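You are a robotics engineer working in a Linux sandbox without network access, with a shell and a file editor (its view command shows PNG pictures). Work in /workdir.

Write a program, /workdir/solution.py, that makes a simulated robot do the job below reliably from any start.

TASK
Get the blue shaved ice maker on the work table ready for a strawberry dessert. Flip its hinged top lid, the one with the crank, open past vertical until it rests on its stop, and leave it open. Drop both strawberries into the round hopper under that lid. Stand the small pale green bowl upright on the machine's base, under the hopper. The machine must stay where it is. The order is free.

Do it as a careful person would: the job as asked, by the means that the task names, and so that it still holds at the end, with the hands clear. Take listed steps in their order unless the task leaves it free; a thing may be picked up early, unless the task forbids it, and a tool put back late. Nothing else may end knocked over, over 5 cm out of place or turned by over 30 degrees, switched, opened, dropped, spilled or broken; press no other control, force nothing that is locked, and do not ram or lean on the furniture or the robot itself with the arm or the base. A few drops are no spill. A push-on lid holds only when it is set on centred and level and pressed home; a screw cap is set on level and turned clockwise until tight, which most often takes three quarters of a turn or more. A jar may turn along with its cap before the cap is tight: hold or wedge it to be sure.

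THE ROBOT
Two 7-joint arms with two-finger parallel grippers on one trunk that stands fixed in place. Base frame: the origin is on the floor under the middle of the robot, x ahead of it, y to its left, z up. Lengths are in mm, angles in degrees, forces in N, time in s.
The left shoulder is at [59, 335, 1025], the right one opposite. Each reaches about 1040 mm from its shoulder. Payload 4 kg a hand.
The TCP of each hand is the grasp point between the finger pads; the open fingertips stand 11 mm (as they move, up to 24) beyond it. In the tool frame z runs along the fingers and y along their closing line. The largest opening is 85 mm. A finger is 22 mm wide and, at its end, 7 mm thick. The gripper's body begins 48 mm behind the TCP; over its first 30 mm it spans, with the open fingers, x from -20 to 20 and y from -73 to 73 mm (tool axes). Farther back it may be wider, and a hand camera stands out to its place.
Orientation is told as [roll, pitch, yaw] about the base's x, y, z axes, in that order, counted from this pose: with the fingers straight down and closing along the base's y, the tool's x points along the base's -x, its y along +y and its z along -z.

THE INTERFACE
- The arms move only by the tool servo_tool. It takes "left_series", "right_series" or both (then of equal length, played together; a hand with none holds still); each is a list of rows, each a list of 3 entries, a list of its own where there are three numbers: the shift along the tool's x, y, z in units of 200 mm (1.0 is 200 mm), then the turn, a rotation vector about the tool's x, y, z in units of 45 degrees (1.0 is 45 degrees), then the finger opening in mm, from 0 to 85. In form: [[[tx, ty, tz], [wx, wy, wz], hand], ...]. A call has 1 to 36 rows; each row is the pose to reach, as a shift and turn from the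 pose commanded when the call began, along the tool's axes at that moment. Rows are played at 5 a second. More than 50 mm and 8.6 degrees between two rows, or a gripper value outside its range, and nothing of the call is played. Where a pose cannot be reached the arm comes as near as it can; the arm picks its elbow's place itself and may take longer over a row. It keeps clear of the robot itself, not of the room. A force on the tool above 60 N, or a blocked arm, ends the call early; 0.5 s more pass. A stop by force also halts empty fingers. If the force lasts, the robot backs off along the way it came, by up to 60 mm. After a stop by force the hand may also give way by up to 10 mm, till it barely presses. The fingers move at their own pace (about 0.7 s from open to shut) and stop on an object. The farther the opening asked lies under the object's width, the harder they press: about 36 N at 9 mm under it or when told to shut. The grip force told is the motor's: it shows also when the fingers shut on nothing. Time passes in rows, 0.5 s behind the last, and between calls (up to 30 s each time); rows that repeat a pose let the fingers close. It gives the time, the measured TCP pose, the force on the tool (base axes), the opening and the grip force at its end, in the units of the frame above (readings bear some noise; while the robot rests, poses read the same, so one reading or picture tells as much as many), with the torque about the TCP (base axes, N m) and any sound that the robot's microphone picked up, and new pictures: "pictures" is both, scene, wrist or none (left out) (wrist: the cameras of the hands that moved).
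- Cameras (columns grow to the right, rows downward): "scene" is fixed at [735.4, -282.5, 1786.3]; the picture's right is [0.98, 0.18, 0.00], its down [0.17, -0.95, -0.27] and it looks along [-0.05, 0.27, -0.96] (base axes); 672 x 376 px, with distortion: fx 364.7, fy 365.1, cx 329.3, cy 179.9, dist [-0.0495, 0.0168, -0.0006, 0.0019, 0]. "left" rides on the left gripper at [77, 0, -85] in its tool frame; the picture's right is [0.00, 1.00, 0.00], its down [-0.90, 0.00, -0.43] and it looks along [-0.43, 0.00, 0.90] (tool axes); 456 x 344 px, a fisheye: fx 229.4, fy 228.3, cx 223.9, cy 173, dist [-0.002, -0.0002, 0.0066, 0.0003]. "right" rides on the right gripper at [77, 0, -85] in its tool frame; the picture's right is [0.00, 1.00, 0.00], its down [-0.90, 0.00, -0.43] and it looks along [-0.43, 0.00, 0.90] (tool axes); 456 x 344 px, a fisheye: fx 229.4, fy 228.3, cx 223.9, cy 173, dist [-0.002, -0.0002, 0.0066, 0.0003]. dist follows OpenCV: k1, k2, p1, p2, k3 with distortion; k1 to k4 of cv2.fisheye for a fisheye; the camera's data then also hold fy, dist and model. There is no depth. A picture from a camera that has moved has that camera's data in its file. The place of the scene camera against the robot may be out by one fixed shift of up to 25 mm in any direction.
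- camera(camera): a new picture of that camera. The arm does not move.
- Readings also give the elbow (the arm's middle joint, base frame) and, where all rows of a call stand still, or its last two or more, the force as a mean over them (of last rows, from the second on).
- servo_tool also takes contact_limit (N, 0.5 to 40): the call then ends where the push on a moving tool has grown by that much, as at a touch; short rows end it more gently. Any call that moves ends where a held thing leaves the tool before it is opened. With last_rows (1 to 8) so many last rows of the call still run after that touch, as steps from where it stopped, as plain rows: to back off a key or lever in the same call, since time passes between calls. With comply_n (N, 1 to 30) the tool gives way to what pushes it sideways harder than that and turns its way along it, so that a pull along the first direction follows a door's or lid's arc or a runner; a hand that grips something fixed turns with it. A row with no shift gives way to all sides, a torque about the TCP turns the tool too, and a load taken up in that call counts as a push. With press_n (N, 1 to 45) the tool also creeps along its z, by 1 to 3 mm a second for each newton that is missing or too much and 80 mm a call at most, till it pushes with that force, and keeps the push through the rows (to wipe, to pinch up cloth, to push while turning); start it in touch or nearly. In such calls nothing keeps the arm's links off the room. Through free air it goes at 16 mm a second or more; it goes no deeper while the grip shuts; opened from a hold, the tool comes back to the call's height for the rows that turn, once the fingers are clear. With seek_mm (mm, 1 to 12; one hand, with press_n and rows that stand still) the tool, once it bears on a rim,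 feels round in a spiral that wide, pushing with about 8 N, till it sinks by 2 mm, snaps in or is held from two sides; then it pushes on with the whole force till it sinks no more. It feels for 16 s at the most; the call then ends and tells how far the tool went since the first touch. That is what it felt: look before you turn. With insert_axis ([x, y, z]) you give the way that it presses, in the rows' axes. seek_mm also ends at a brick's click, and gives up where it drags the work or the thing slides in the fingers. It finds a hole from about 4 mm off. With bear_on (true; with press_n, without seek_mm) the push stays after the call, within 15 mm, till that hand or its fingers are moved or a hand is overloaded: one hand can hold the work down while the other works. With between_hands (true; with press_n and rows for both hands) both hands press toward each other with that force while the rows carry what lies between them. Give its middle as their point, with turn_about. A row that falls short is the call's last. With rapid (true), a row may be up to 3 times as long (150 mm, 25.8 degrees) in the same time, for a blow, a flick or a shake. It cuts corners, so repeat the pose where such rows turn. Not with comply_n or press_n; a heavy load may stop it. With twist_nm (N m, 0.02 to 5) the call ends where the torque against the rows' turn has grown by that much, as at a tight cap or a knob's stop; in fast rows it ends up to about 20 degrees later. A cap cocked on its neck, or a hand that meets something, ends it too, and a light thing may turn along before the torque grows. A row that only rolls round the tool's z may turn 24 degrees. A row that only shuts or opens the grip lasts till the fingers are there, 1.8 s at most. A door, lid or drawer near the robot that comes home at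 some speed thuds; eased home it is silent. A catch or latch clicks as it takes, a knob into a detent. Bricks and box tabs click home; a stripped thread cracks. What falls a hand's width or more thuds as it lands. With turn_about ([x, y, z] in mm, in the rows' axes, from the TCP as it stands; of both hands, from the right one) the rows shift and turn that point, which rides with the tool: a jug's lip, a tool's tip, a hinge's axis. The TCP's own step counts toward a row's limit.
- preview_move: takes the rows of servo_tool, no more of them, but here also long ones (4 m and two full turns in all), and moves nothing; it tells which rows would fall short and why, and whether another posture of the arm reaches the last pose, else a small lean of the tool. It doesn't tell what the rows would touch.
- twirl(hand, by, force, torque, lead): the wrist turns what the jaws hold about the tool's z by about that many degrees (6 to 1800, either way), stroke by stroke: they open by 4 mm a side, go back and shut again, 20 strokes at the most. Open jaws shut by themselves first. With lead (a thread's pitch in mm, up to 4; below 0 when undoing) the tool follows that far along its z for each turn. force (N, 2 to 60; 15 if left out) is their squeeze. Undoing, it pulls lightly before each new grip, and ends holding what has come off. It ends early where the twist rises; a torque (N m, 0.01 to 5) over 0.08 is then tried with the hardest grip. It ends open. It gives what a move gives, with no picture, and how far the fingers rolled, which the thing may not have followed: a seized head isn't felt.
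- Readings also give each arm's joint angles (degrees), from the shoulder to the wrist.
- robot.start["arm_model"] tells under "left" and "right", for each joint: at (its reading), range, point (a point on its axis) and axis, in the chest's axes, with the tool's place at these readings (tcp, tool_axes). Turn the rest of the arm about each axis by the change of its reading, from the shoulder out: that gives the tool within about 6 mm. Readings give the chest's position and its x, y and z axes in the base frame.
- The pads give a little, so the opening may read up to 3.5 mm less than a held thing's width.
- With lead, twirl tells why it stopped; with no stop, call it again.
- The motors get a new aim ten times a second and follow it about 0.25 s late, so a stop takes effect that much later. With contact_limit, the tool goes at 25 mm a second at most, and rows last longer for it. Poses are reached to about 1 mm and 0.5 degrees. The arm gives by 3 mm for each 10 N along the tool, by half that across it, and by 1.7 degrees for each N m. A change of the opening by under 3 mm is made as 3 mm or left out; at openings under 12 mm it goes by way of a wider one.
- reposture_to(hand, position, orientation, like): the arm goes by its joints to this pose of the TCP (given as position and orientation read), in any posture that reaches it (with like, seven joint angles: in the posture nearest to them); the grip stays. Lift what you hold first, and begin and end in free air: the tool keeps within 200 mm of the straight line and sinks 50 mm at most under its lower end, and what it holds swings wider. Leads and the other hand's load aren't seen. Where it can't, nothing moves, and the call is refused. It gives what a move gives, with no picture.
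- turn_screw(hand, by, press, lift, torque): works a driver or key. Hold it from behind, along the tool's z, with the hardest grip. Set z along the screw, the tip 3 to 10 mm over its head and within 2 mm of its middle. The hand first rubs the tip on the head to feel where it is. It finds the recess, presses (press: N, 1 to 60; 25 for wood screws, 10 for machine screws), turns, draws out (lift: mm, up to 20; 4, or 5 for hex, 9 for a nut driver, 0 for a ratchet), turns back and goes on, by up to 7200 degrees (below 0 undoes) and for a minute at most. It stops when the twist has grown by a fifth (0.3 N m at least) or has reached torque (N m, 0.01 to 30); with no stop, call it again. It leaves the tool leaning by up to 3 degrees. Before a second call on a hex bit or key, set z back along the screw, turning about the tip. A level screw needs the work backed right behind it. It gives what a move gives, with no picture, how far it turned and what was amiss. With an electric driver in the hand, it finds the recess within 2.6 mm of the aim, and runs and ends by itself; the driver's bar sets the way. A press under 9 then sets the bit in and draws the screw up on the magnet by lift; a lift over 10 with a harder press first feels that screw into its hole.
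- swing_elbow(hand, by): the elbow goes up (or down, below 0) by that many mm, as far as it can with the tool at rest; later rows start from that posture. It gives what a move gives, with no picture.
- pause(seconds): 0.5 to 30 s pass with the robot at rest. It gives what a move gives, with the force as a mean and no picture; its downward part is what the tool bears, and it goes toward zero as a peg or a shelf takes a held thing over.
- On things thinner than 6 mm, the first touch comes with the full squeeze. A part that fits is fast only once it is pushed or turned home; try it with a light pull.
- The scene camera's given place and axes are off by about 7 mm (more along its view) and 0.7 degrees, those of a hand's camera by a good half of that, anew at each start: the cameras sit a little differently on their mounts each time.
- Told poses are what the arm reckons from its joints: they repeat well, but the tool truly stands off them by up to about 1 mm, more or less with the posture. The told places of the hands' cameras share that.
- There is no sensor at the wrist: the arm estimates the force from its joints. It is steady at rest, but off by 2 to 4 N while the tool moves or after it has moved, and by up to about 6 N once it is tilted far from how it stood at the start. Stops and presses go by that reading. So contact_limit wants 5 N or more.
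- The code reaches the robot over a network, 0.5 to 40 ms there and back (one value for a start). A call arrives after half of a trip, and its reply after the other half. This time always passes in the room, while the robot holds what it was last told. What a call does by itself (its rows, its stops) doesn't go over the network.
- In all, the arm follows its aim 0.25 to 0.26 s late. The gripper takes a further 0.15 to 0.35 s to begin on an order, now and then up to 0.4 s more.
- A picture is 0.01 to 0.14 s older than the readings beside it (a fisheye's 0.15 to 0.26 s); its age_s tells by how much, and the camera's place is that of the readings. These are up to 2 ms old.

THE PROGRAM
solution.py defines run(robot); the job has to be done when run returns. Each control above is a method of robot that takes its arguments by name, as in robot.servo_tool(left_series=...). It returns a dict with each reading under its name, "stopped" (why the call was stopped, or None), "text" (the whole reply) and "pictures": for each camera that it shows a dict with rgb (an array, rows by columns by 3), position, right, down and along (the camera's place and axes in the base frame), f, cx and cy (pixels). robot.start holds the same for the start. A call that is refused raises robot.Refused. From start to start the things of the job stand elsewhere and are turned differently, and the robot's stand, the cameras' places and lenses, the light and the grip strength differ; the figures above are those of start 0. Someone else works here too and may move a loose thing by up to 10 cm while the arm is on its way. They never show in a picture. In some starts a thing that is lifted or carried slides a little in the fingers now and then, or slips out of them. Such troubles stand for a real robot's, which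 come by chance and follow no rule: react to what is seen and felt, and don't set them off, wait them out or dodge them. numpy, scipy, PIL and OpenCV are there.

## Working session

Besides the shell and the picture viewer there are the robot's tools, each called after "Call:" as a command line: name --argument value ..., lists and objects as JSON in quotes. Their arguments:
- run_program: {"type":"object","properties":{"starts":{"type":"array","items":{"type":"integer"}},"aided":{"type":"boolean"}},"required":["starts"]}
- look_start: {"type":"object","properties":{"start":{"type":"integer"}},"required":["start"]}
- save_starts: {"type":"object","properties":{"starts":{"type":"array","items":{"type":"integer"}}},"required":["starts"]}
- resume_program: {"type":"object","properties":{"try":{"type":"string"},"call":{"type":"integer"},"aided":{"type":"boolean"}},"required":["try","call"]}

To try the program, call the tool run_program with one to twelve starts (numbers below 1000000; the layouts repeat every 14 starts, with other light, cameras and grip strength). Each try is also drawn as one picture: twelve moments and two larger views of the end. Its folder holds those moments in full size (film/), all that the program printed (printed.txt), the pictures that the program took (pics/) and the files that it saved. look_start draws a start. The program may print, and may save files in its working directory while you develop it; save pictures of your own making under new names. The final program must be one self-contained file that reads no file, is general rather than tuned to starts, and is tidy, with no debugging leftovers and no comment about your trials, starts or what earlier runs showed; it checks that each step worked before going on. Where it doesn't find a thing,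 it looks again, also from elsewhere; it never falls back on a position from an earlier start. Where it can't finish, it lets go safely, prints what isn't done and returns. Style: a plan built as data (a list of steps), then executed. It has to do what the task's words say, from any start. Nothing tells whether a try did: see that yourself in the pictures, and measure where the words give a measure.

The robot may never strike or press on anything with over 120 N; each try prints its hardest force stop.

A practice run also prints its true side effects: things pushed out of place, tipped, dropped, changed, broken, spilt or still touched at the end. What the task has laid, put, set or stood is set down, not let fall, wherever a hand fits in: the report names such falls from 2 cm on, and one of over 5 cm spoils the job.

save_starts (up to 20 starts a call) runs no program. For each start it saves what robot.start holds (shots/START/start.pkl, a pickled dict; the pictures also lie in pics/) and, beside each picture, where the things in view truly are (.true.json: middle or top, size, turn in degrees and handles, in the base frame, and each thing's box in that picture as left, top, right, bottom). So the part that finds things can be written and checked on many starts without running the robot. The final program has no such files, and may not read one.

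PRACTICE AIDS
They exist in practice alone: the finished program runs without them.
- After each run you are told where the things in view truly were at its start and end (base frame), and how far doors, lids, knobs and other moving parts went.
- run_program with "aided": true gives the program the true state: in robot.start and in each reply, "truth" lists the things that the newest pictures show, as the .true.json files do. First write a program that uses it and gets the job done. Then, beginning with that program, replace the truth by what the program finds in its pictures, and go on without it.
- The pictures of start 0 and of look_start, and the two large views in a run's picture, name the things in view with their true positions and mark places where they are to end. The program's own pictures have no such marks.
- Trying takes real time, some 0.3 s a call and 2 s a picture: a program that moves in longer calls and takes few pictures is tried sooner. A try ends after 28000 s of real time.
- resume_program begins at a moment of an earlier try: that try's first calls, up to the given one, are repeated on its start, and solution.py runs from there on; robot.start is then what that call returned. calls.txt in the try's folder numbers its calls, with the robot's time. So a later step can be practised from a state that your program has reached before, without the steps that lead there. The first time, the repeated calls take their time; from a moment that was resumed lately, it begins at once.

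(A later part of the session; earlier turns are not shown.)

Call:
run_program --starts '[400,401,402,403,404,405,406,407,408,409,410,411]'

```text
start 400: the program ran to its end; ended at 356 s after 176 calls; force stops 0; side effects: none; picture: runs/028_start400/film.png
truly, at the start (base frame, mm): ice hopper lid middle [830.0, -103.0, 920.0], turned to -0.0 degrees (shut 0.0, open 95.0); strawberry middle [693.0, 19.0, 725.0], turned 26.0 degrees; ice hopper top [830.0, -100.0, 853.0], turned 0.0 degrees; strawberry middle [680.0, 301.0, 725.0], turned -83.0 degrees; small side bowl middle [873.0, -271.0, 731.0], turned 170.0 degrees; shaved ice stand top [830.0, -120.0, 722.0], turned 0.0 degrees
truly, at the end (base frame, mm): ice hopper lid middle [830.0, -30.0, 974.0], turned to 95.0 degrees (shut 0.0, open 95.0); strawberry middle [839.0, -93.0, 868.0], turned 10.0 degrees; ice hopper top [830.0, -100.0, 853.0], turned 0.0 degrees; strawberry middle [827.0, -123.0, 866.0], turned -59.0 degrees; small side bowl middle [833.0, -123.0, 743.0], turned -178.0 degrees
truly, parts that move: ice hopper lid turns from 0 (shut) to 95 (open) degrees: -0 at the start, -0 to 95 on the way, 95 at the end; shaved ice crank turns from 0 (shut) to 360 (open) degrees: -0 at the start, -0.3 to -0 on the way, -0.3 at the end; dumpling press leaf turns from 0 (shut) to 180 (open) degrees: -0 at the start, -0 to -0 on the way, -0 at the end
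Trouble while trying to drop the other strawberry into the hopper: the strawberry is no longer there
The machine is ready.

start 401: the program ran to its end; ended at 340 s after 156 calls; force stops 0; side effects: none; picture: runs/028_start401/film.png
truly, at the start (base frame, mm): ice hopper lid middle [830.0, -53.0, 920.0], turned to -0.0 degrees (shut 0.0, open 95.0); strawberry middle [764.0, 71.0, 725.0], turned 31.0 degrees; ice hopper top [830.0, -50.0, 853.0], turned 0.0 degrees; strawberry middle [832.0, 384.0, 725.0], turned 173.0 degrees; small side bowl middle [843.0, -286.0, 731.0], turned -119.0 degrees; shaved ice stand top [830.0, -70.0, 722.0], turned 0.0 degrees
truly, at the end (base frame, mm): ice hopper lid middle [830.0, 20.0, 974.0], turned to 95.0 degrees (shut 0.0, open 95.0); strawberry middle [807.0, -40.0, 866.0], turned 49.0 degrees; ice hopper top [830.0, -50.0, 853.0], turned 0.0 degrees; strawberry middle [843.0, -26.0, 867.0], turned -105.0 degrees; small side bowl middle [831.0, -70.0, 743.0], turned -108.0 degrees
truly, parts that move: ice hopper lid turns from 0 (shut) to 95 (open) degrees: -0 at the start, -0 to 95 on the way, 95 at the end; shaved ice crank turns from 0 (shut) to 360 (open) degrees: -0 at the start, -0.3 to -0 on the way, -0.3 at the end; dumpling press leaf turns from 0 (shut) to 180 (open) degrees: -0 at the start, -0 to -0 on the way, -0 at the end; hot water unlock key slides from 0 (shut) to 2 (open) mm: -0 at the start, -0 to -0 on the way, -0 at the end
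The machine is ready.

start 402: the program ran to its end; ended at 321 s after 143 calls; force stops 0; side effects: none; picture: runs/028_start402/film.png
truly, at the start (base frame, mm): ice hopper lid middle [880.0, -103.0, 920.0], turned to -0.0 degrees (shut 0.0, open 95.0); strawberry middle [845.0, 282.0, 725.0], turned -29.0 degrees; ice hopper top [880.0, -100.0, 853.0], turned 0.0 degrees; strawberry middle [941.0, 114.0, 725.0], turned 84.0 degrees; small side bowl middle [837.0, -536.0, 731.0], turned 138.0 degrees; shaved ice stand top [880.0, -120.0, 722.0], turned 0.0 degrees
truly, at the end (base frame, mm): ice hopper lid middle [880.0, -30.0, 974.0], turned to 95.0 degrees (shut 0.0, open 95.0); strawberry middle [901.0, -91.0, 866.0], turned 59.0 degrees; ice hopper top [880.0, -100.0, 853.0], turned 0.0 degrees; strawberry middle [877.0, -112.0, 867.0], turned 100.0 degrees
truly, parts that move: ice hopper lid turns from 0 (shut) to 95 (open) degrees: -0 at the start, -0 to 95 on the way, 95 at the end; shaved ice crank turns from 0 (shut) to 360 (open) degrees: -0 at the start, -0.3 to -0 on the way, -0.3 at the end; dumpling press leaf turns from 0 (shut) to 180 (open) degrees: -0 at the start, -0 to -0 on the way, -0 at the end
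The machine is ready.

start 403: the program ran to its end; ended at 332 s after 151 calls; force stops 0; side effects: none; picture: runs/028_start403/film.png
truly, at the start (base frame, mm): ice hopper lid middle [830.0, -53.0, 920.0], turned to -0.0 degrees (shut 0.0, open 95.0); strawberry middle [734.0, 152.0, 725.0], turned -78.0 degrees; ice hopper top [830.0, -50.0, 853.0], turned 0.0 degrees; strawberry middle [807.0, 220.0, 725.0], turned -110.0 degrees; small side bowl middle [829.0, -392.0, 731.0], turned -117.0 degrees; shaved ice stand top [830.0, -70.0, 722.0], turned 0.0 degrees
truly, at the end (base frame, mm): ice hopper lid middle [830.0, 20.0, 974.0], turned to 95.0 degrees (shut 0.0, open 95.0); strawberry middle [842.0, -71.0, 868.0], turned -77.0 degrees; ice hopper top [831.0, -49.0, 853.0], turned 0.0 degrees; strawberry middle [838.0, -42.0, 868.0], turned -119.0 degrees; small side bowl middle [837.0, -68.0, 743.0], turned -114.0 degrees
truly, parts that move: ice hopper lid turns from 0 (shut) to 95 (open) degrees: -0 at the start, -0 to 95 on the way, 95 at the end; shaved ice crank turns from 0 (shut) to 360 (open) degrees: -0 at the start, -0.3 to -0 on the way, -0.3 at the end; dumpling press leaf turns from 0 (shut) to 180 (open) degrees: -0 at the start, -0 to -0 on the way, -0 at the end
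The machine is ready.

start 404: the program ran to its end; ended at 338 s after 165 calls; force stops 0; side effects: none; picture: runs/028_start404/film.png
truly, at the start (base frame, mm): ice hopper lid middle [830.0, -53.0, 920.0], turned to -0.0 degrees (shut 0.0, open 95.0); strawberry middle [830.0, 198.0, 725.0], turned 34.0 degrees; strawberry middle [841.0, 377.0, 725.0], turned -16.0 degrees; small side bowl middle [743.0, -372.0, 731.0], turned -28.0 degrees; shaved ice stand top [830.0, -70.0, 722.0], turned 0.0 degrees
truly, at the end (base frame, mm): ice hopper lid middle [830.0, 20.0, 974.0], turned to 95.0 degrees (shut 0.0, open 95.0); strawberry middle [841.0, -42.0, 867.0], turned 51.0 degrees; ice hopper top [830.0, -50.0, 853.0], turned 0.0 degrees; strawberry middle [817.0, -71.0, 866.0], turned -49.0 degrees; small side bowl middle [831.0, -70.0, 743.0], turned -12.0 degrees; shaved ice stand top [830.0, -70.0, 722.0], turned 0.0 degrees
truly, parts that move: ice hopper lid turns from 0 (shut) to 95 (open) degrees: -0 at the start, -0 to 95 on the way, 95 at the end; shaved ice crank turns from 0 (shut) to 360 (open) degrees: -0 at the start, -0.3 to -0 on the way, -0.3 at the end; dumpling press leaf turns from 0 (shut) to 180 (open) degrees: -0 at the start, -0 to -0 on the way, -0 at the end; hot water unlock key slides from 0 (shut) to 2 (open) mm: -0 at the start, -0 to -0 on the way, -0 at the end
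The machine is ready.

start 405: the program ran to its end; ended at 355 s after 162 calls; force stops 0; side effects: none; picture: runs/028_start405/film.png
truly, at the start (base frame, mm): ice hopper lid middle [830.0, -53.0, 920.0], turned to -0.0 degrees (shut 0.0, open 95.0); strawberry middle [796.0, 280.0, 725.0], turned -158.0 degrees; strawberry middle [766.0, 355.0, 725.0], turned -106.0 degrees; small side bowl middle [828.0, -428.0, 731.0], turned 52.0 degrees; shaved ice stand top [830.0, -70.0, 722.0], turned 0.0 degrees
truly, at the end (base frame, mm): ice hopper lid middle [830.0, 20.0, 974.0], turned to 95.0 degrees (shut 0.0, open 95.0); strawberry middle [827.0, -57.0, 866.0], turned -64.0 degrees; ice hopper top [830.0, -50.0, 853.0], turned 0.0 degrees; strawberry middle [833.0, -23.0, 869.0], turned 146.0 degrees; small side bowl middle [831.0, -72.0, 743.0], turned 62.0 degrees
truly, parts that move: ice hopper lid turns from 0 (shut) to 95 (open) degrees: -0 at the start, -0 to 95 on the way, 95 at the end; shaved ice crank turns from 0 (shut) to 360 (open) degrees: -0 at the start, -0.3 to -0 on the way, -0.3 at the end; dumpling press leaf turns from 0 (shut) to 180 (open) degrees: -0 at the start, -0 to -0 on the way, -0 at the end
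The machine is ready.

start 406: the program ran to its end; ended at 315 s after 146 calls; force stops 0; side effects: none; picture: runs/028_start406/film.png
truly, at the start (base frame, mm): ice hopper lid middle [880.0, -53.0, 920.0], turned to -0.0 degrees (shut 0.0, open 95.0); strawberry middle [825.0, 81.0, 725.0], turned -178.0 degrees; strawberry middle [739.0, 207.0, 725.0], turned 144.0 degrees; small side bowl middle [920.0, -320.0, 731.0], turned 108.0 degrees; shaved ice stand top [880.0, -70.0, 722.0], turned 0.0 degrees
truly, at the end (base frame, mm): ice hopper lid middle [880.0, 20.0, 974.0], turned to 95.0 degrees (shut 0.0, open 95.0); strawberry middle [894.0, -54.0, 868.0], turned -149.0 degrees; ice hopper top [880.0, -49.0, 853.0], turned 0.0 degrees; strawberry middle [859.0, -35.0, 867.0], turned -116.0 degrees; small side bowl middle [880.0, -73.0, 743.0], turned 123.0 degrees
truly, parts that move: ice hopper lid turns from 0 (shut) to 95 (open) degrees: -0 at the start, -0 to 95 on the way, 95 at the end; shaved ice crank turns from 0 (shut) to 360 (open) degrees: -0 at the start, -0.3 to -0 on the way, -0.3 at the end; dumpling press leaf turns from 0 (shut) to 180 (open) degrees: -0 at the start, -0 to -0 on the way, -0 at the end
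The machine is ready.

start 407: the program ran to its end; ended at 318 s after 147 calls; force stops 0; side effects: none; picture: runs/028_start407/film.png
truly, at the start (base frame, mm): ice hopper lid middle [830.0, -103.0, 920.0], turned to -0.0 degrees (shut 0.0, open 95.0); strawberry middle [902.0, 63.0, 725.0], turned 172.0 degrees; strawberry middle [941.0, 381.0, 725.0], turned -72.0 degrees; small side bowl middle [812.0, -340.0, 731.0], turned -32.0 degrees; shaved ice stand top [830.0, -120.0, 722.0], turned 0.0 degrees
truly, at the end (base frame, mm): ice hopper lid middle [830.0, -30.0, 974.0], turned to 95.0 degrees (shut 0.0, open 95.0); strawberry middle [843.0, -108.0, 868.0], turned -148.0 degrees; ice hopper top [830.0, -100.0, 853.0], turned 0.0 degrees; strawberry middle [805.0, -98.0, 867.0], turned -81.0 degrees; small side bowl middle [828.0, -120.0, 743.0], turned -18.0 degrees
truly, parts that move: ice hopper lid turns from 0 (shut) to 95 (open) degrees: -0 at the start, -0 to 95 on the way, 95 at the end; shaved ice crank turns from 0 (shut) to 360 (open) degrees: -0 at the start, -0.3 to -0 on the way, -0.3 at the end; dumpling press leaf turns from 0 (shut) to 180 (open) degrees: -0 at the start, -0 to -0 on the way, -0 at the end; hot water key slides from 0 (shut) to 2 (open) mm: -0 at the start, -0 to -0 on the way, -0 at the end; rice cooker start key slides from 0 (shut) to 2 (open) mm: -0 at the start, -0 to -0 on the way, -0 at the end; hot water unlock key slides from 0 (shut) to 2 (open) mm: -0 at the start, -0 to -0 on the way, -0 at the end
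The machine is ready.

start 408: the program ran to its end; ended at 313 s after 147 calls; force stops 0; side effects: none; picture: runs/028_start408/film.png
truly, at the start (base frame, mm): ice hopper lid middle [830.0, -103.0, 920.0], turned to -0.0 degrees (shut 0.0, open 95.0); strawberry middle [806.0, 104.0, 725.0], turned 139.0 degrees; strawberry middle [908.0, 413.0, 725.0], turned 147.0 degrees; small side bowl middle [844.0, -285.0, 731.0], turned 2.0 degrees; shaved ice stand top [830.0, -120.0, 722.0], turned 0.0 degrees
truly, at the end (base frame, mm): ice hopper lid middle [830.0, -30.0, 974.0], turned to 95.0 degrees (shut 0.0, open 95.0); strawberry middle [802.0, -101.0, 870.0], turned -5.0 degrees; ice hopper top [830.0, -100.0, 853.0], turned 0.0 degrees; strawberry middle [831.0, -108.0, 867.0], turned 96.0 degrees; small side bowl middle [828.0, -119.0, 743.0], turned 2.0 degrees
truly, parts that move: ice hopper lid turns from 0 (shut) to 95 (open) degrees: -0 at the start, -0 to 95 on the way, 95 at the end; shaved ice crank turns from 0 (shut) to 360 (open) degrees: -0 at the start, -0.2 to -0 on the way, -0.2 at the end; dumpling press leaf turns from 0 (shut) to 180 (open) degrees: -0 at the start, -0 to -0 on the way, -0 at the end; rice cooker start key slides from 0 (shut) to 2 (open) mm: -0 at the start, -0 to -0 on the way, -0 at the end; hot water unlock key slides from 0 (shut) to 2 (open) mm: -0 at the start, -0 to -0 on the way, -0 at the end
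The machine is ready.

start 409: the program ran to its end; ended at 313 s after 152 calls; force stops 0; side effects: none; picture: runs/028_start409/film.png
truly, at the start (base frame, mm): ice hopper lid middle [780.0, -3.0, 920.0], turned to -0.0 degrees (shut 0.0, open 95.0); strawberry middle [766.0, 169.0, 725.0], turned 142.0 degrees; strawberry middle [683.0, 141.0, 725.0], turned 91.0 degrees; small side bowl middle [757.0, -188.0, 731.0], turned 117.0 degrees; shaved ice stand top [780.0, -20.0, 722.0], turned 0.0 degrees
truly, at the end (base frame, mm): ice hopper lid middle [780.0, 70.0, 974.0], turned to 95.0 degrees (shut 0.0, open 95.0); strawberry middle [788.0, -26.0, 867.0], turned 123.0 degrees; ice hopper top [780.0, 0.0, 853.0], turned 0.0 degrees; strawberry middle [781.0, 25.0, 867.0], turned 71.0 degrees; small side bowl middle [780.0, -21.0, 743.0], turned 130.0 degrees; shaved ice stand top [780.0, -20.0, 722.0], turned 0.0 degrees; shaved ice crank middle [823.0, 105.0, 968.0], turned to -0.3 degrees (shut 0.0, open 360.0)
truly, parts that move: ice hopper lid turns from 0 (shut) to 95 (open) degrees: -0 at the start, -0 to 95 on the way, 95 at the end; shaved ice crank turns from 0 (shut) to 360 (open) degrees: -0 at the start, -0.3 to -0 on the way, -0.3 at the end; dumpling press leaf turns from 0 (shut) to 180 (open) degrees: -0 at the start, -0 to -0 on the way, -0 at the end
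The machine is ready.

start 410: the program ran to its end; ended at 310 s after 151 calls; force stops 0; side effects: none; picture: runs/028_start410/film.png
truly, at the start (base frame, mm): ice hopper lid middle [880.0, -53.0, 920.0], turned to -0.0 degrees (shut 0.0, open 95.0); strawberry middle [811.0, 72.0, 725.0], turned -162.0 degrees; ice hopper top [880.0, -50.0, 853.0], turned 0.0 degrees; strawberry middle [931.0, 107.0, 725.0], turned 125.0 degrees; small side bowl middle [844.0, -310.0, 731.0], turned 72.0 degrees; shaved ice stand top [880.0, -70.0, 722.0], turned 0.0 degrees
truly, at the end (base frame, mm): ice hopper lid middle [880.0, 20.0, 974.0], turned to 95.0 degrees (shut 0.0, open 95.0); strawberry middle [857.0, -49.0, 866.0], turned -104.0 degrees; ice hopper top [880.0, -50.0, 853.0], turned 0.0 degrees; strawberry middle [905.0, -62.0, 870.0], turned 140.0 degrees; small side bowl middle [880.0, -73.0, 743.0], turned 71.0 degrees
truly, parts that move: ice hopper lid turns from 0 (shut) to 95 (open) degrees: -0 at the start, -0 to 95 on the way, 95 at the end; shaved ice crank turns from 0 (shut) to 360 (open) degrees: -0 at the start, -0.3 to -0 on the way, -0.3 at the end; dumpling press leaf turns from 0 (shut) to 180 (open) degrees: -0 at the start, -0 to -0 on the way, -0 at the end
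The machine is ready.

start 411: the program ran to its end; ended at 333 s after 151 calls; force stops 0; side effects: none; picture: runs/028_start411/film.png
truly, at the start (base frame, mm): ice hopper lid middle [830.0, -53.0, 920.0], turned to -0.0 degrees (shut 0.0, open 95.0); strawberry middle [692.0, 121.0, 725.0], turned -21.0 degrees; ice hopper top [830.0, -50.0, 853.0], turned 0.0 degrees; strawberry middle [879.0, 195.0, 725.0], turned -10.0 degrees; small side bowl middle [744.0, -435.0, 731.0], turned 53.0 degrees; shaved ice stand top [830.0, -70.0, 722.0], turned 0.0 degrees
truly, at the end (base frame, mm): ice hopper lid middle [830.0, 20.0, 974.0], turned to 95.0 degrees (shut 0.0, open 95.0); strawberry middle [842.0, -57.0, 867.0], turned -63.0 degrees; ice hopper top [830.0, -50.0, 853.0], turned 0.0 degrees; strawberry middle [811.0, -39.0, 867.0], turned 140.0 degrees; small side bowl middle [831.0, -71.0, 743.0], turned 65.0 degrees
truly, parts that move: ice hopper lid turns from 0 (shut) to 95 (open) degrees: -0 at the start, -0 to 95 on the way, 95 at the end; shaved ice crank turns from 0 (shut) to 360 (open) degrees: -0 at the start, -0.3 to -0 on the way, -0.3 at the end; dumpling press leaf turns from 0 (shut) to 180 (open) degrees: -0 at the start, -0 to -0 on the way, -0 at the end; hot water key slides from 0 (shut) to 2 (open) mm: -0 at the start, -0 to -0 on the way, -0 at the end
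The machine is ready.
```

```bash
cd /workdir; ls runs | tail -15; ls runs/028_start402 runs/028_start402/film runs/028_start402/pics; cat runs/028_start402/printed.txt; cat runs/028_start400/printed.txt; wc solution.py
```

```text
027_start309
027_start310
027_start311
028_start400
028_start401
028_start402
028_start403
028_start404
028_start405
028_start406
028_start407
028_start408
028_start409
028_start410
028_start411
runs/028_start402:
calls.txt
film
film.png
pics
printed.txt
solution.py

runs/028_start402/film:
00_0s.png
01_16s.png
02_41s.png
03_56s.png
04_78s.png
05_106s.png
06_129s.png
07_161s.png
08_194s.png
09_228s.png
10_278s.png
11_321s.png

runs/028_start402/pics:
000_left.json
000_left.png
000_right.json
000_right.png
000_scene.json
000_scene.png
005_scene.json
005_scene.png
009_left.json
009_left.png
013_left.json
013_left.png
016_left.json
016_left.png
023_right.json
023_right.png
026_right.json
026_right.png
030_right.json
030_right.png
031_scene.json
031_scene.png
044_right.json
044_right.png
045_scene.json
045_scene.png
054_left.json
054_left.png
058_left.json
058_left.png
062_left.json
062_left.png
089_right.json
089_right.png
090_scene.json
090_scene.png
098_left.json
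098_left.png
101_left.json
101_left.png
105_left.json
105_left.png
134_right.json
134_right.png
135_scene.json
135_scene.png
140_right.json
140_right.png
144_right.json
144_right.png
147_right.json
147_right.png
154_right.json
154_right.png
163_right.json
163_right.png
167_right.json
167_right.png
171_right.json
171_right.png
The machine is ready.
Trouble while trying to drop the other strawberry into the hopper: the strawberry is no longer there
The machine is ready.
 1137  6194 52929 solution.py
```

View /workdir/runs/028_start402/film.png

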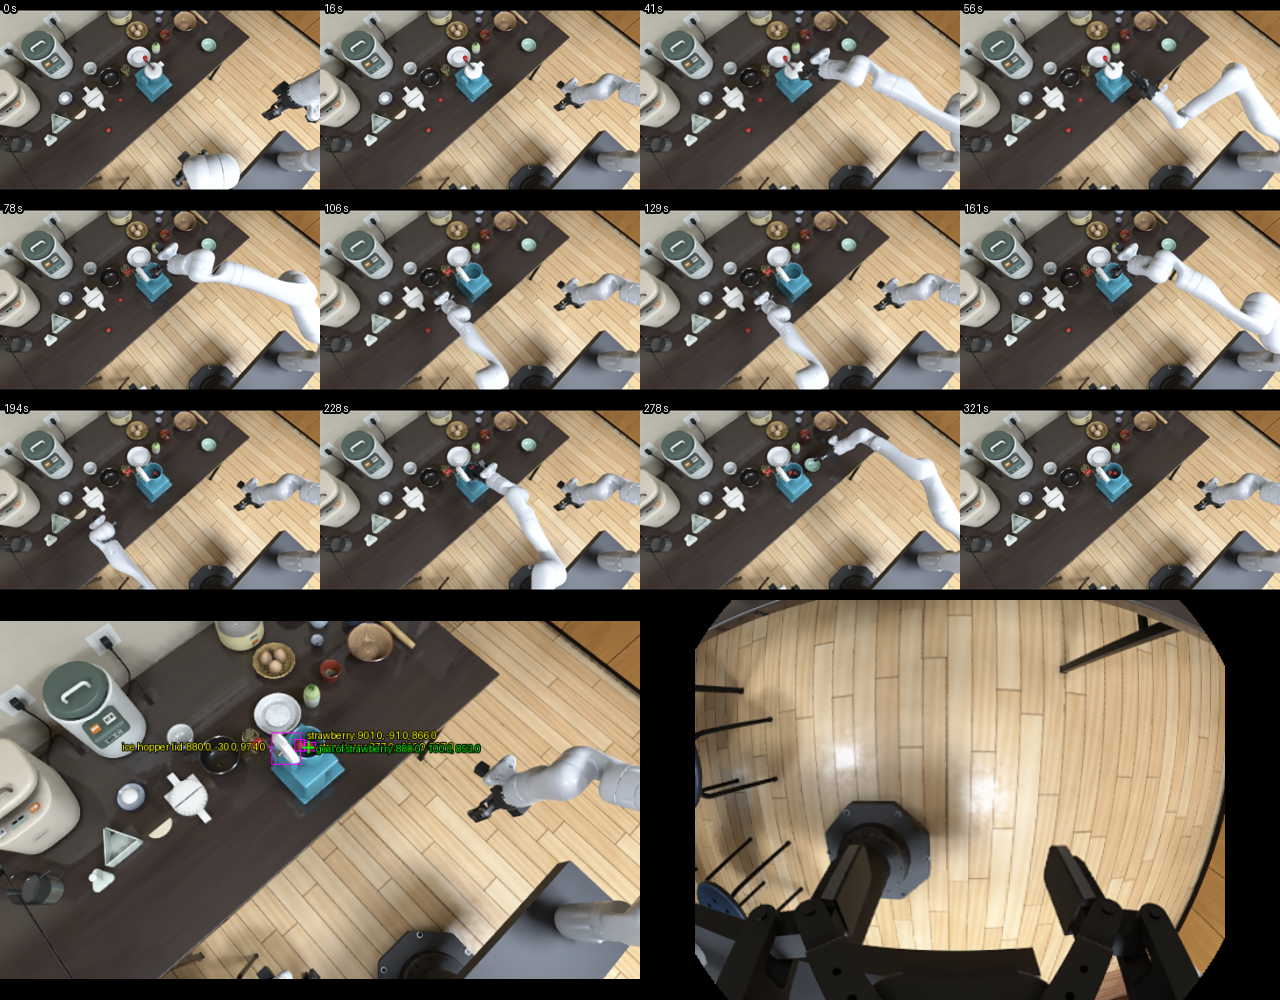

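View /workdir/runs/028_start402/pics/171_right.png

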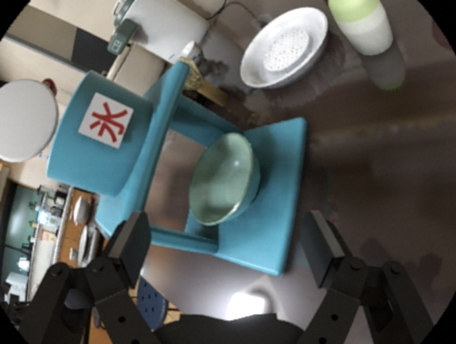

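```bash
cd /workdir; ls runs/028_start400/pics | grep png; cut -c1-160 runs/028_start400/calls.txt | sed -n 85,135p
```

```text
000_left.png
000_right.png
000_scene.png
005_scene.png
009_left.png
012_left.png
016_left.png
022_right.png
026_right.png
030_right.png
031_scene.png
044_right.png
045_scene.png
054_left.png
058_left.png
062_left.png
091_left.png
092_scene.png
095_left.png
102_right.png
105_right.png
113_right.png
118_left.png
122_left.png
127_left.png
131_left.png
134_left.png
154_left.png
157_left.png
166_left.png
167_scene.png
175_right.png
178_right.png
181_right.png
189_right.png
198_right.png
202_right.png
206_right.png
85 180.3 s servo_tool
86 183.2 s reposture_to
87 185.5 s servo_tool
88 188.9 s servo_tool
89 189.9 s pause
90 189.9 s camera
91 193.2 s servo_tool
92 195.3 s reposture_to
93 197.9 s servo_tool
94 198.9 s pause
95 198.9 s camera
96 201.5 s servo_tool
97 202.5 s pause
98 202.5 s camera
99 204.9 s servo_tool
100 208.4 s servo_tool
101 209.3 s servo_tool
102 210.3 s pause
103 210.3 s camera
104 215.0 s servo_tool
105 216.1 s pause
106 216.1 s camera
107 219.6 s servo_tool
108 220.6 s pause
109 220.6 s camera
110 223.0 s servo_tool
111 225.5 s servo_tool
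112 228.0 s servo_tool
113 230.7 s servo_tool
114 233.2 s servo_tool
115 235.7 s servo_tool
116 238.2 s servo_tool
117 240.9 s servo_tool
118 243.6 s servo_tool
119 246.1 s servo_tool
120 248.7 s servo_tool
121 251.0 s servo_tool
122 253.3 s servo_tool
123 256.0 s servo_tool
124 257.5 s pause
125 258.5 s pause
126 258.5 s camera
127 260.3 s servo_tool
128 261.3 s pause
129 261.3 s camera
130 265.7 s servo_tool
131 268.4 s servo_tool
132 271.3 s servo_tool
133 272.4 s servo_tool
134 274.9 s servo_tool
135 276.9 s servo_tool
```

```bash
cd /workdir; sed -n 1,420p solution.py
```

```text
"""Readies the shaved ice maker: lid open on its stop, both strawberries in the hopper, bowl underneath.

Lengths are in mm and angles in degrees. A pose is a 4 x 4 matrix in the robot's base frame.
The machine's own frame has its origin on the table under the hopper's axis, with y toward the
hinge, so that its open front and the lid's tab face -y. Things are described by signed distance
functions, which serve both to keep the hands clear and to measure the things by their outlines.
"""
import itertools
from collections import namedtuple
from functools import cache, partial

import cv2
import numpy as np
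from scipy import ndimage
from scipy.spatial.transform import Rotation

X, Y, Z = np.eye(3)

TABLE_Z = 710.0
BASE_TOP = 12.0
DECK_TOP = 140.0
HOPPER_FLOOR = 143.0
HOPPER_TOP = 200.0
HOPPER_RADIUS = 43.0
HINGE = np.array([0.0, 58.0, 204.0])
LID_STOP = 95.0
TAB_UNDERSIDE = 203.0
TAB_THICKNESS = 8.0
BERRY_RADIUS = 13.0
BERRY_WAIST = 11.5
BOWL_RADIUS = 48.5
BOWL_HEIGHT = 42.0
BOWL_FOOT = 20.0
BOWL_FLARE = 26.0


class Trouble(Exception):
    """An attempt at a step cannot go on."""


# ---------------------------------------------------------------- poses

def unit(vector):
    return vector / np.linalg.norm(vector, axis=-1, keepdims=True)


def shift(*offset):
    """The pose that moves by an offset, given as one vector or as three numbers."""
    result = np.eye(4)
    result[:3, 3] = np.ravel(offset)
    return result


def turn(axis, degrees, about=(0.0, 0.0, 0.0)):
    """The pose that turns about a unit axis through a point."""
    x, y, z = axis
    cross = np.array([[0.0, -z, y], [z, 0.0, -x], [-y, x, 0.0]])
    angle = np.radians(degrees)
    result = np.eye(4)
    result[:3, :3] += np.sin(angle) * cross + (1 - np.cos(angle)) * cross @ cross
    result[:3, 3] = about - result[:3, :3] @ about
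    return result


def displace(offset, rotation_vector):
    """The pose that turns by a rotation vector and then moves by an offset."""
    result = shift(offset)
    result[:3, :3] = Rotation.from_rotvec(rotation_vector, degrees=True).as_matrix()
    return result


def axes(origin, x, y, z):
    result = shift(origin)
    result[:3, :3] = np.transpose([x, y, z])
    return result


def inverse(pose):
    return np.linalg.inv(pose)


def carry(pose, points):
    """Points of a pose's own frame, as seen from outside."""
    return points @ pose[:3, :3].T + pose[:3, 3]


def difference(start, goal):
    """The offset and the rotation vector from one pose to another, in the first one's axes."""
    step = inverse(start) @ goal
    return step[:3, 3], Rotation.from_matrix(step[:3, :3]).as_rotvec(degrees=True)


def distance(a, b):
    return np.linalg.norm(a[:3, 3] - b[:3, 3])


def trace(start, goals, mm, degrees):
    """Poses along straight lines through the goals, at most so far apart."""
    poses = []
    for goal in goals:
        offset, spin = difference(start, goal)
        count = int(max(np.linalg.norm(offset) / mm, np.linalg.norm(spin) / degrees)) + 1
        poses += [start @ displace(offset * k / count, spin * k / count) for k in range(1, count + 1)]
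        start = goal
    return poses


def pointing(heading, tilt):
    """A tool that leans from straight down by tilt toward a heading, with its camera on top."""
    return turn(Z, heading) @ turn(Y, -tilt) @ turn(X, 180)


# ---------------------------------------------------------------- shapes

def corner_distance(*excesses):
    """Signed distance to a right-angled solid, from how far a point exceeds it along each axis."""
    outside = np.sqrt(sum(np.maximum(excess, 0) ** 2 for excess in excesses))
    return outside + np.minimum(np.maximum.reduce(excesses), 0)


def beyond(value, low, high):
    return np.maximum(low - value, value - high)


def block(points, xs, ys, zs, fillet=3.5):
    excesses = (beyond(points[..., k], *span) + fillet for k, span in enumerate((xs, ys, zs)))
    return corner_distance(*excesses) - fillet


def drum(points, radius, zs, fillet=1.5):
    radial = np.hypot(points[..., 0], points[..., 1])
    return corner_distance(radial - radius + fillet, beyond(points[..., 2], *zs) + fillet) - fillet


def body_shape(points):
    """The blue parts of the machine, in its own frame."""
    mirrored = np.stack([np.abs(points[..., 0]), points[..., 1], points[..., 2]], axis=-1)
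    return np.minimum.reduce([
        block(points, (-80, 80), (-85, 85), (0, BASE_TOP), fillet=5.5),
        block(mirrored, (62.4, 78.4), (0, 70), (0, 130), fillet=4.5),
        block(points, (-78.3, 78.3), (-50, 75.5), (125, DECK_TOP), fillet=6),
        drum(points, 47, (130, HOPPER_TOP)),
        block(points, (-20, 20), (48, 72.3), (130, HOPPER_TOP)),
    ])


def lid_swing(angle):
    return turn(-X, angle, about=HINGE)


def lid_shape(points):
    """The white lid and its tab while shut, in the machine's frame."""
    tab = block(points, (-14.7, 14.7), (-66, -40), (TAB_UNDERSIDE, TAB_UNDERSIDE + TAB_THICKNESS), fillet=2)
    return np.minimum(drum(points, 47.4, (201, 218), fillet=7), tab)


def crank_shape(points):
    return np.minimum(block(points, (-9, 70), (-9, 9), (216, 234)),
                      drum(points - (60, 0, 0), 12, (232, 264)))


def bowl_shape(points):
    """The room that the bowl takes up, standing on the origin."""
    return drum(points, BOWL_RADIUS, (0, BOWL_HEIGHT))


def rim_shape(points):
    """The bowl's rim, as a wire."""
    return np.hypot(np.hypot(points[..., 0], points[..., 1]) - BOWL_RADIUS, points[..., 2] - BOWL_HEIGHT + 1)


def berry_shape(points):
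    """The room that a strawberry takes up, lying on the origin."""
    return np.linalg.norm(points - BERRY_RADIUS * Z, axis=-1) - BERRY_RADIUS - 3


def ring(radius, z, count=24):
    around = np.linspace(0, 2 * np.pi, count, endpoint=False)
    return np.c_[radius * np.cos(around), radius * np.sin(around), np.full(count, z)]


def fingertip(opening):
    """How far the fingertips stand beyond the TCP."""
    return np.interp(opening, (0, 28, 55, 85), (24.3, 23.3, 19.7, 11.3))


def hand_parts(opening):
    """The hand and wrist as convex parts, each a cloud of points in the tool's frame."""
    def cloud(*spans):
        ticks = [np.linspace(low, high, int(abs(high - low) / 14) + 2) for low, high in spans]
        return np.stack(np.meshgrid(*ticks), axis=-1).reshape(-1, 3)

    def link(start, end, half_width):
        return np.array([(x, y, z) for y, z in np.linspace(start, end, 6) for x in (-half_width, 0, half_width)])

    tip, face = fingertip(opening), opening / 2
    knuckle = [np.interp(opening, (0, 28, 85), values) for values in ((62, 66, 74), (-60, -67, -88))]
    heel = (face + 30, tip - 43)
    finger = [np.r_[cloud((-11, 11), (face, face + 7), (tip - 6, tip)),
                    cloud((-11, 11), (face, face + 13), (tip - 44, tip - 6))],
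              np.r_[link((face + 13, tip - 39), heel, 15), link(heel, knuckle, 15), link(knuckle, (40, -88), 12),
                    link((face + 2, tip - 46), (12, -55), 19)]]
    wrist = np.concatenate([ring(38 if z > -250 else 47, z, 12) for z in range(-100, -350, -30)])
    return finger + [part * (1, -1, 1) for part in finger] + [
        np.r_[cloud((-20, 20), (-28, 28), (-48, -48)), cloud((-20, 20), (-42, 42), (-72, -100))],
        cloud((-54, -54), (-16, 16), (-80, -118)),
        cloud((66, 100), (-18, 18), (-80, -114)),
        cloud((80, 80), (-48, 48), (-138, -170)),
        wrist,
    ]


@cache
def hand_points(opening):
    return np.unique(np.concatenate(hand_parts(opening)), axis=0)


# ---------------------------------------------------------------- pictures

CAMERA_ON_TOOL = shift(77, 0, -85) @ turn(Y, -25.5) @ turn(Z, 90)
MACHINE_CHROMA = (0.67, 0.213)

Camera = namedtuple("Camera", "mount cast", defaults=(np.eye(4), None))
Outline = namedtuple("Outline", "shape centre radius eye rays pixel")
Fit = namedtuple("Fit", "values support share")


def camera_pose(eye, target, up):
    """The tool pose that puts the hand's camera at eye, looking at target."""
    along = unit(np.subtract(target, eye, dtype=float))
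    right = unit(np.cross(along, up))
    return axes(eye, right, np.cross(along, right), along) @ inverse(CAMERA_ON_TOOL)


def measure_cast(chromas):
    """How far the pixels that show the machine's blue are off its true chroma, or zero without any."""
    offsets = chromas - MACHINE_CHROMA
    offsets = offsets[(np.abs(offsets) < (0.25, 0.09)).all(axis=1)]
    return np.median(offsets, axis=0) if len(offsets) > 400 else np.zeros(2)


class View:
    """A picture with its camera model and the colours that matter for the job.

    Chroma is how cold (blue against red) and how verdant (green against both) a colour is.
    The camera tells how it sits off its mount and what cast it adds to the chroma. As long as
    that is unknown, the cast is taken from the machine's blue in the picture itself.
    """

    def __init__(self, picture, camera=Camera(), hand=()):
        self.pose = axes(*(picture[key] for key in ("position", "right", "down", "along"))) @ camera.mount
        self.eye = self.pose[:3, 3]
        self.focal = np.array([picture["f"], picture["fy"]])
        self.middle = np.array([picture["cx"], picture["cy"]])
        self.distortion = np.array(picture["dist"], float)
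        self.lens = cv2.fisheye if picture["model"] == "fisheye" else cv2
        self.pixel = 1 / picture["f"]
        self.image = cv2.GaussianBlur(np.asarray(picture["rgb"], np.float32), (0, 0), 0.8)
        self.free = self.unobstructed(hand)

        r, g, b = self.image.transpose(2, 0, 1) + 4
        light, chroma = self.image.max(axis=2), np.dstack([np.log(b / r), np.log(g / np.sqrt(r * b))])
        self.cast = measure_cast(chroma[light > 70]) if camera.cast is None else camera.cast
        cold, verdant = (chroma - self.cast).transpose(2, 0, 1)
        blue = (cold > 0.33) & (verdant > 0.065) & (light > 35)
        exposure = np.median(np.r_[light[blue], 140])
        colours = {
            "blue": blue,
            "green": (np.abs(cold - 0.1) < 0.2) & (verdant > np.maximum(0.06, 0.025 + 0.35 * cold)) & (light > 35),
            "white": (np.abs(cold) < 0.33) & (np.abs(verdant) < 0.065) & (light > 0.65 * exposure),
            "red": (r > 1.7 * np.maximum(g, b)) & (g - b < 0.25 * (r - b)) & (light > 25),
        }
        self.colours = {name: ndimage.binary_opening(mask, np.ones((3, 3))) for name, mask in colours.items()}
        self.colours["glare"] = (g > 250) & ~self.colours["green"]

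    def unobstructed(self, hand):
        """Where the picture shows the room, and neither the hand nor its own border."""
        free = np.zeros(self.image.shape[:2], np.uint8)
        free[4:-4, 4:-4] = 1
        if self.lens is cv2.fisheye:
            free &= cv2.circle(np.zeros_like(free), tuple(self.middle.astype(int).tolist()), 245, 1, -1)
        for part in hand:
            ahead = part[unit(part - self.eye) @ self.pose[:3, 2] > 0.3]
            if len(ahead) > 2 and np.linalg.norm(ahead - self.eye, axis=1).min() > 45:
                hull = cv2.convexHull(self.project(ahead).astype(np.int32))
                cv2.fillConvexPoly(free, hull, 0)
                cv2.polylines(free, [hull], True, 0, 9)
        return free > 0

    def project(self, points):
        local = carry(inverse(self.pose), np.reshape(points, (1, -1, 3)))
        flat = self.lens.projectPoints(local, np.zeros(3), np.zeros(3), np.eye(3), self.distortion)[0]
        return flat.reshape(-1, 2) * self.focal + self.middle

    def rays(self, pixels):
        flat = (np.reshape(pixels, (-1, 1, 2)) - self.middle) / self.focal
        flat = self.lens.undistortPoints(flat, np.eye(3), self.distortion).reshape(-1, 2)
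        return unit(np.c_[flat, np.ones(len(flat))] @ self.pose[:3, :3].T)

    def down_to(self, rays, z):
        """Where rays come down to a height."""
        return self.eye + rays * (z - self.eye[2]) / np.minimum(rays[..., 2:], -1e-3)

    def sample(self, mask, points):
        """What a mask holds where the points appear."""
        ahead = (points - self.eye) @ self.pose[:3, 2] > 1
        return ahead & ndimage.map_coordinates(mask, self.project(points).T[::-1], order=0)

    def shows(self, point):
        return self.sample(self.free, point[None])[0]

    def patches(self, colour, smallest):
        """The rays through each connected patch of a colour, the largest patch first."""
        labels, _ = ndimage.label(self.colours[colour])
        patches = [np.transpose(where[::-1]) for where in ndimage.value_indices(labels, ignore_value=0).values()]
        return [self.rays(patch) for patch in sorted(patches, key=len, reverse=True) if len(patch) >= smallest]

    def outline(self, colour, shape, pose, centre, radius, covered_by=()):
        """Rays through the edges of a colour around where a shape is thought to be, save where others cover it."""
        mask = ndimage.binary_fill_holes(self.colours[colour])
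        edge = mask & ~ndimage.binary_erosion(mask) & self.free
        for cover in covered_by:
            edge &= ~ndimage.binary_dilation(self.colours[cover], iterations=4)
        rows, columns = np.nonzero(edge)
        pixels, rays = np.c_[columns, rows].astype(float), np.empty((0, 3))
        if len(pixels):
            rays, target = self.rays(pixels), carry(pose, np.array(centre, float)) - self.eye
            pixels = pixels[(np.linalg.norm(np.cross(rays, target), axis=1) < radius) & (rays @ target > 0)]
            pixels = pixels[::len(pixels) // 350 + 1]
        rays = self.rays(self.sharpen(pixels, mask)) if len(pixels) else rays[:0]
        return Outline(shape, np.array(centre, float), radius, self.eye, rays, self.pixel)

    def sharpen(self, pixels, mask):
        """Moves edge pixels across their edge to where the colour changes fastest."""
        def sample(image, where):
            where = where.astype(np.float32)
            return cv2.remap(image, where[..., 0], where[..., 1], cv2.INTER_LINEAR, borderMode=cv2.BORDER_REPLICATE)

        slope = np.dstack(np.gradient(cv2.GaussianBlur(mask.astype(np.float32), (0, 0), 2))[::-1])
        outward = -unit(sample(slope, pixels[None])[0] + 1e-9)
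        steps = np.arange(-3.5, 4.1, 0.5)
        profile = sample(self.image, pixels[:, None] + steps[:, None] * outward[:, None])
        change = np.linalg.norm(profile[:, 2:] - profile[:, :-2], axis=2)
        weight = np.maximum(change - 0.7 * change.max(axis=1, keepdims=True), 0) + 1e-9
        return pixels + outward * (weight @ steps[1:-1] / weight.sum(axis=1))[:, None]


def graze(outline, into):
    """How far along each ray of an outline it comes nearest to its shape; 'into' leads to the shape's frame."""
    eye, rays = carry(into, outline.eye), outline.rays @ into[:3, :3].T
    depths = rays @ (outline.centre - eye)
    for count, span in ((41, 1), (11, 0.05), (11, 0.01)):
        steps = np.linspace(-span, span, count) * outline.radius
        tried = depths[:, None] + steps
        depths = depths + steps[outline.shape(eye + tried[..., None] * rays[:, None]).argmin(axis=1)]
    return np.maximum(depths, 20)


def fit_outlines(outlines, frames, spread, start=None, slack=(24, 16, 10, 6, 4, 3, 2, 2, 2)):
    """Finds the values for which the outlines' rays just graze their shapes.

    frames(values) gives for each outline the pose that leads from its rays into its shape's frame.
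    The values are expected within spread of zero. Edges farther off than the slack, which narrows
    from round to round and is given in pixels, are ignored. The result also tells how many edge
    points support the fit, and what share of all they are.
    """
    spread = np.array(spread, float)
    values = np.zeros(len(spread)) if start is None else np.array(start, float)
    for width in slack:
        depths = [graze(outline, into) for outline, into in zip(outlines, frames(values))]

        def misses(trial):
            return np.concatenate([
                outline.shape(carry(into, outline.eye + depth[:, None] * outline.rays)) / (depth * outline.pixel)
                for outline, into, depth in zip(outlines, frames(trial), depths)])

        miss = misses(values)
        jacobian = np.transpose([(misses(values + 0.02 * step) - miss) / 0.02 for step in np.eye(len(values))])
        weighted = jacobian.T * np.maximum(1 - (miss / width) ** 2, 0) ** 2 / (4 + width)
        values = values - np.linalg.solve(weighted @ jacobian + np.diag(spread ** -2),
                                          weighted @ miss + values * spread ** -2)
    support = int((np.abs(miss) < 1.2).sum())
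    return Fit(values, support, support / max(len(miss), 1))


# ---------------------------------------------------------------- finding things

Machine = namedtuple("Machine", "pose lid")
FIXED = 0.01
HAND_MOUNT = (4, 4, 7, 0.35, 0.35, 0.35)
SCENE_MOUNT = (20, 20, 20, 0.7, 0.7, 0.7)
SEARCHING = (30, 20, 14, 10, 6, 4, 3, 2)


def machine_shape(machine, points):
    """Signed distance from points of the base frame to the whole machine."""
    local = carry(inverse(machine.pose), points)
    top = carry(lid_swing(-machine.lid), local)
    return np.minimum.reduce([body_shape(local), lid_shape(top), crank_shape(top)])


def fit_machine(series, guess, place=FIXED, yaw=FIXED, lid=FIXED, mount=FIXED, wobble=FIXED, **options):
    """Refines a guess of the machine from series of views, each series taken by one camera.

    The arguments tell how far off each thing may be: the machine's place, yaw and lid, a camera
    on its mount (three shifts and three turns) and the arm's reckoning of a single view.
    Returns the machine, each camera's mount and the fit.
    """
    views = [(view, camera) for camera, taken in enumerate(series) for view in taken]
    spreads = [(place, place), (yaw, lid), np.resize(mount, 6 * len(series)), np.resize(wobble, 3 * len(views))]

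    def unpack(values):
        offset, (spin, swing), mounts, wobbles = np.split(values, np.cumsum([len(each) for each in spreads[:-1]]))
        return (Machine(guess.pose @ shift(*offset, 0) @ turn(Z, spin), guess.lid + swing),
                [displace(*each) for each in mounts.reshape(-1, 2, 3)], wobbles.reshape(-1, 3))

    def frames(values):
        machine, mounts, wobbles = unpack(values)
        parts = inverse(machine.pose), inverse(machine.pose @ lid_swing(machine.lid))
        return [part @ shift(offset) @ view.pose @ mounts[camera] @ inverse(view.pose)
```

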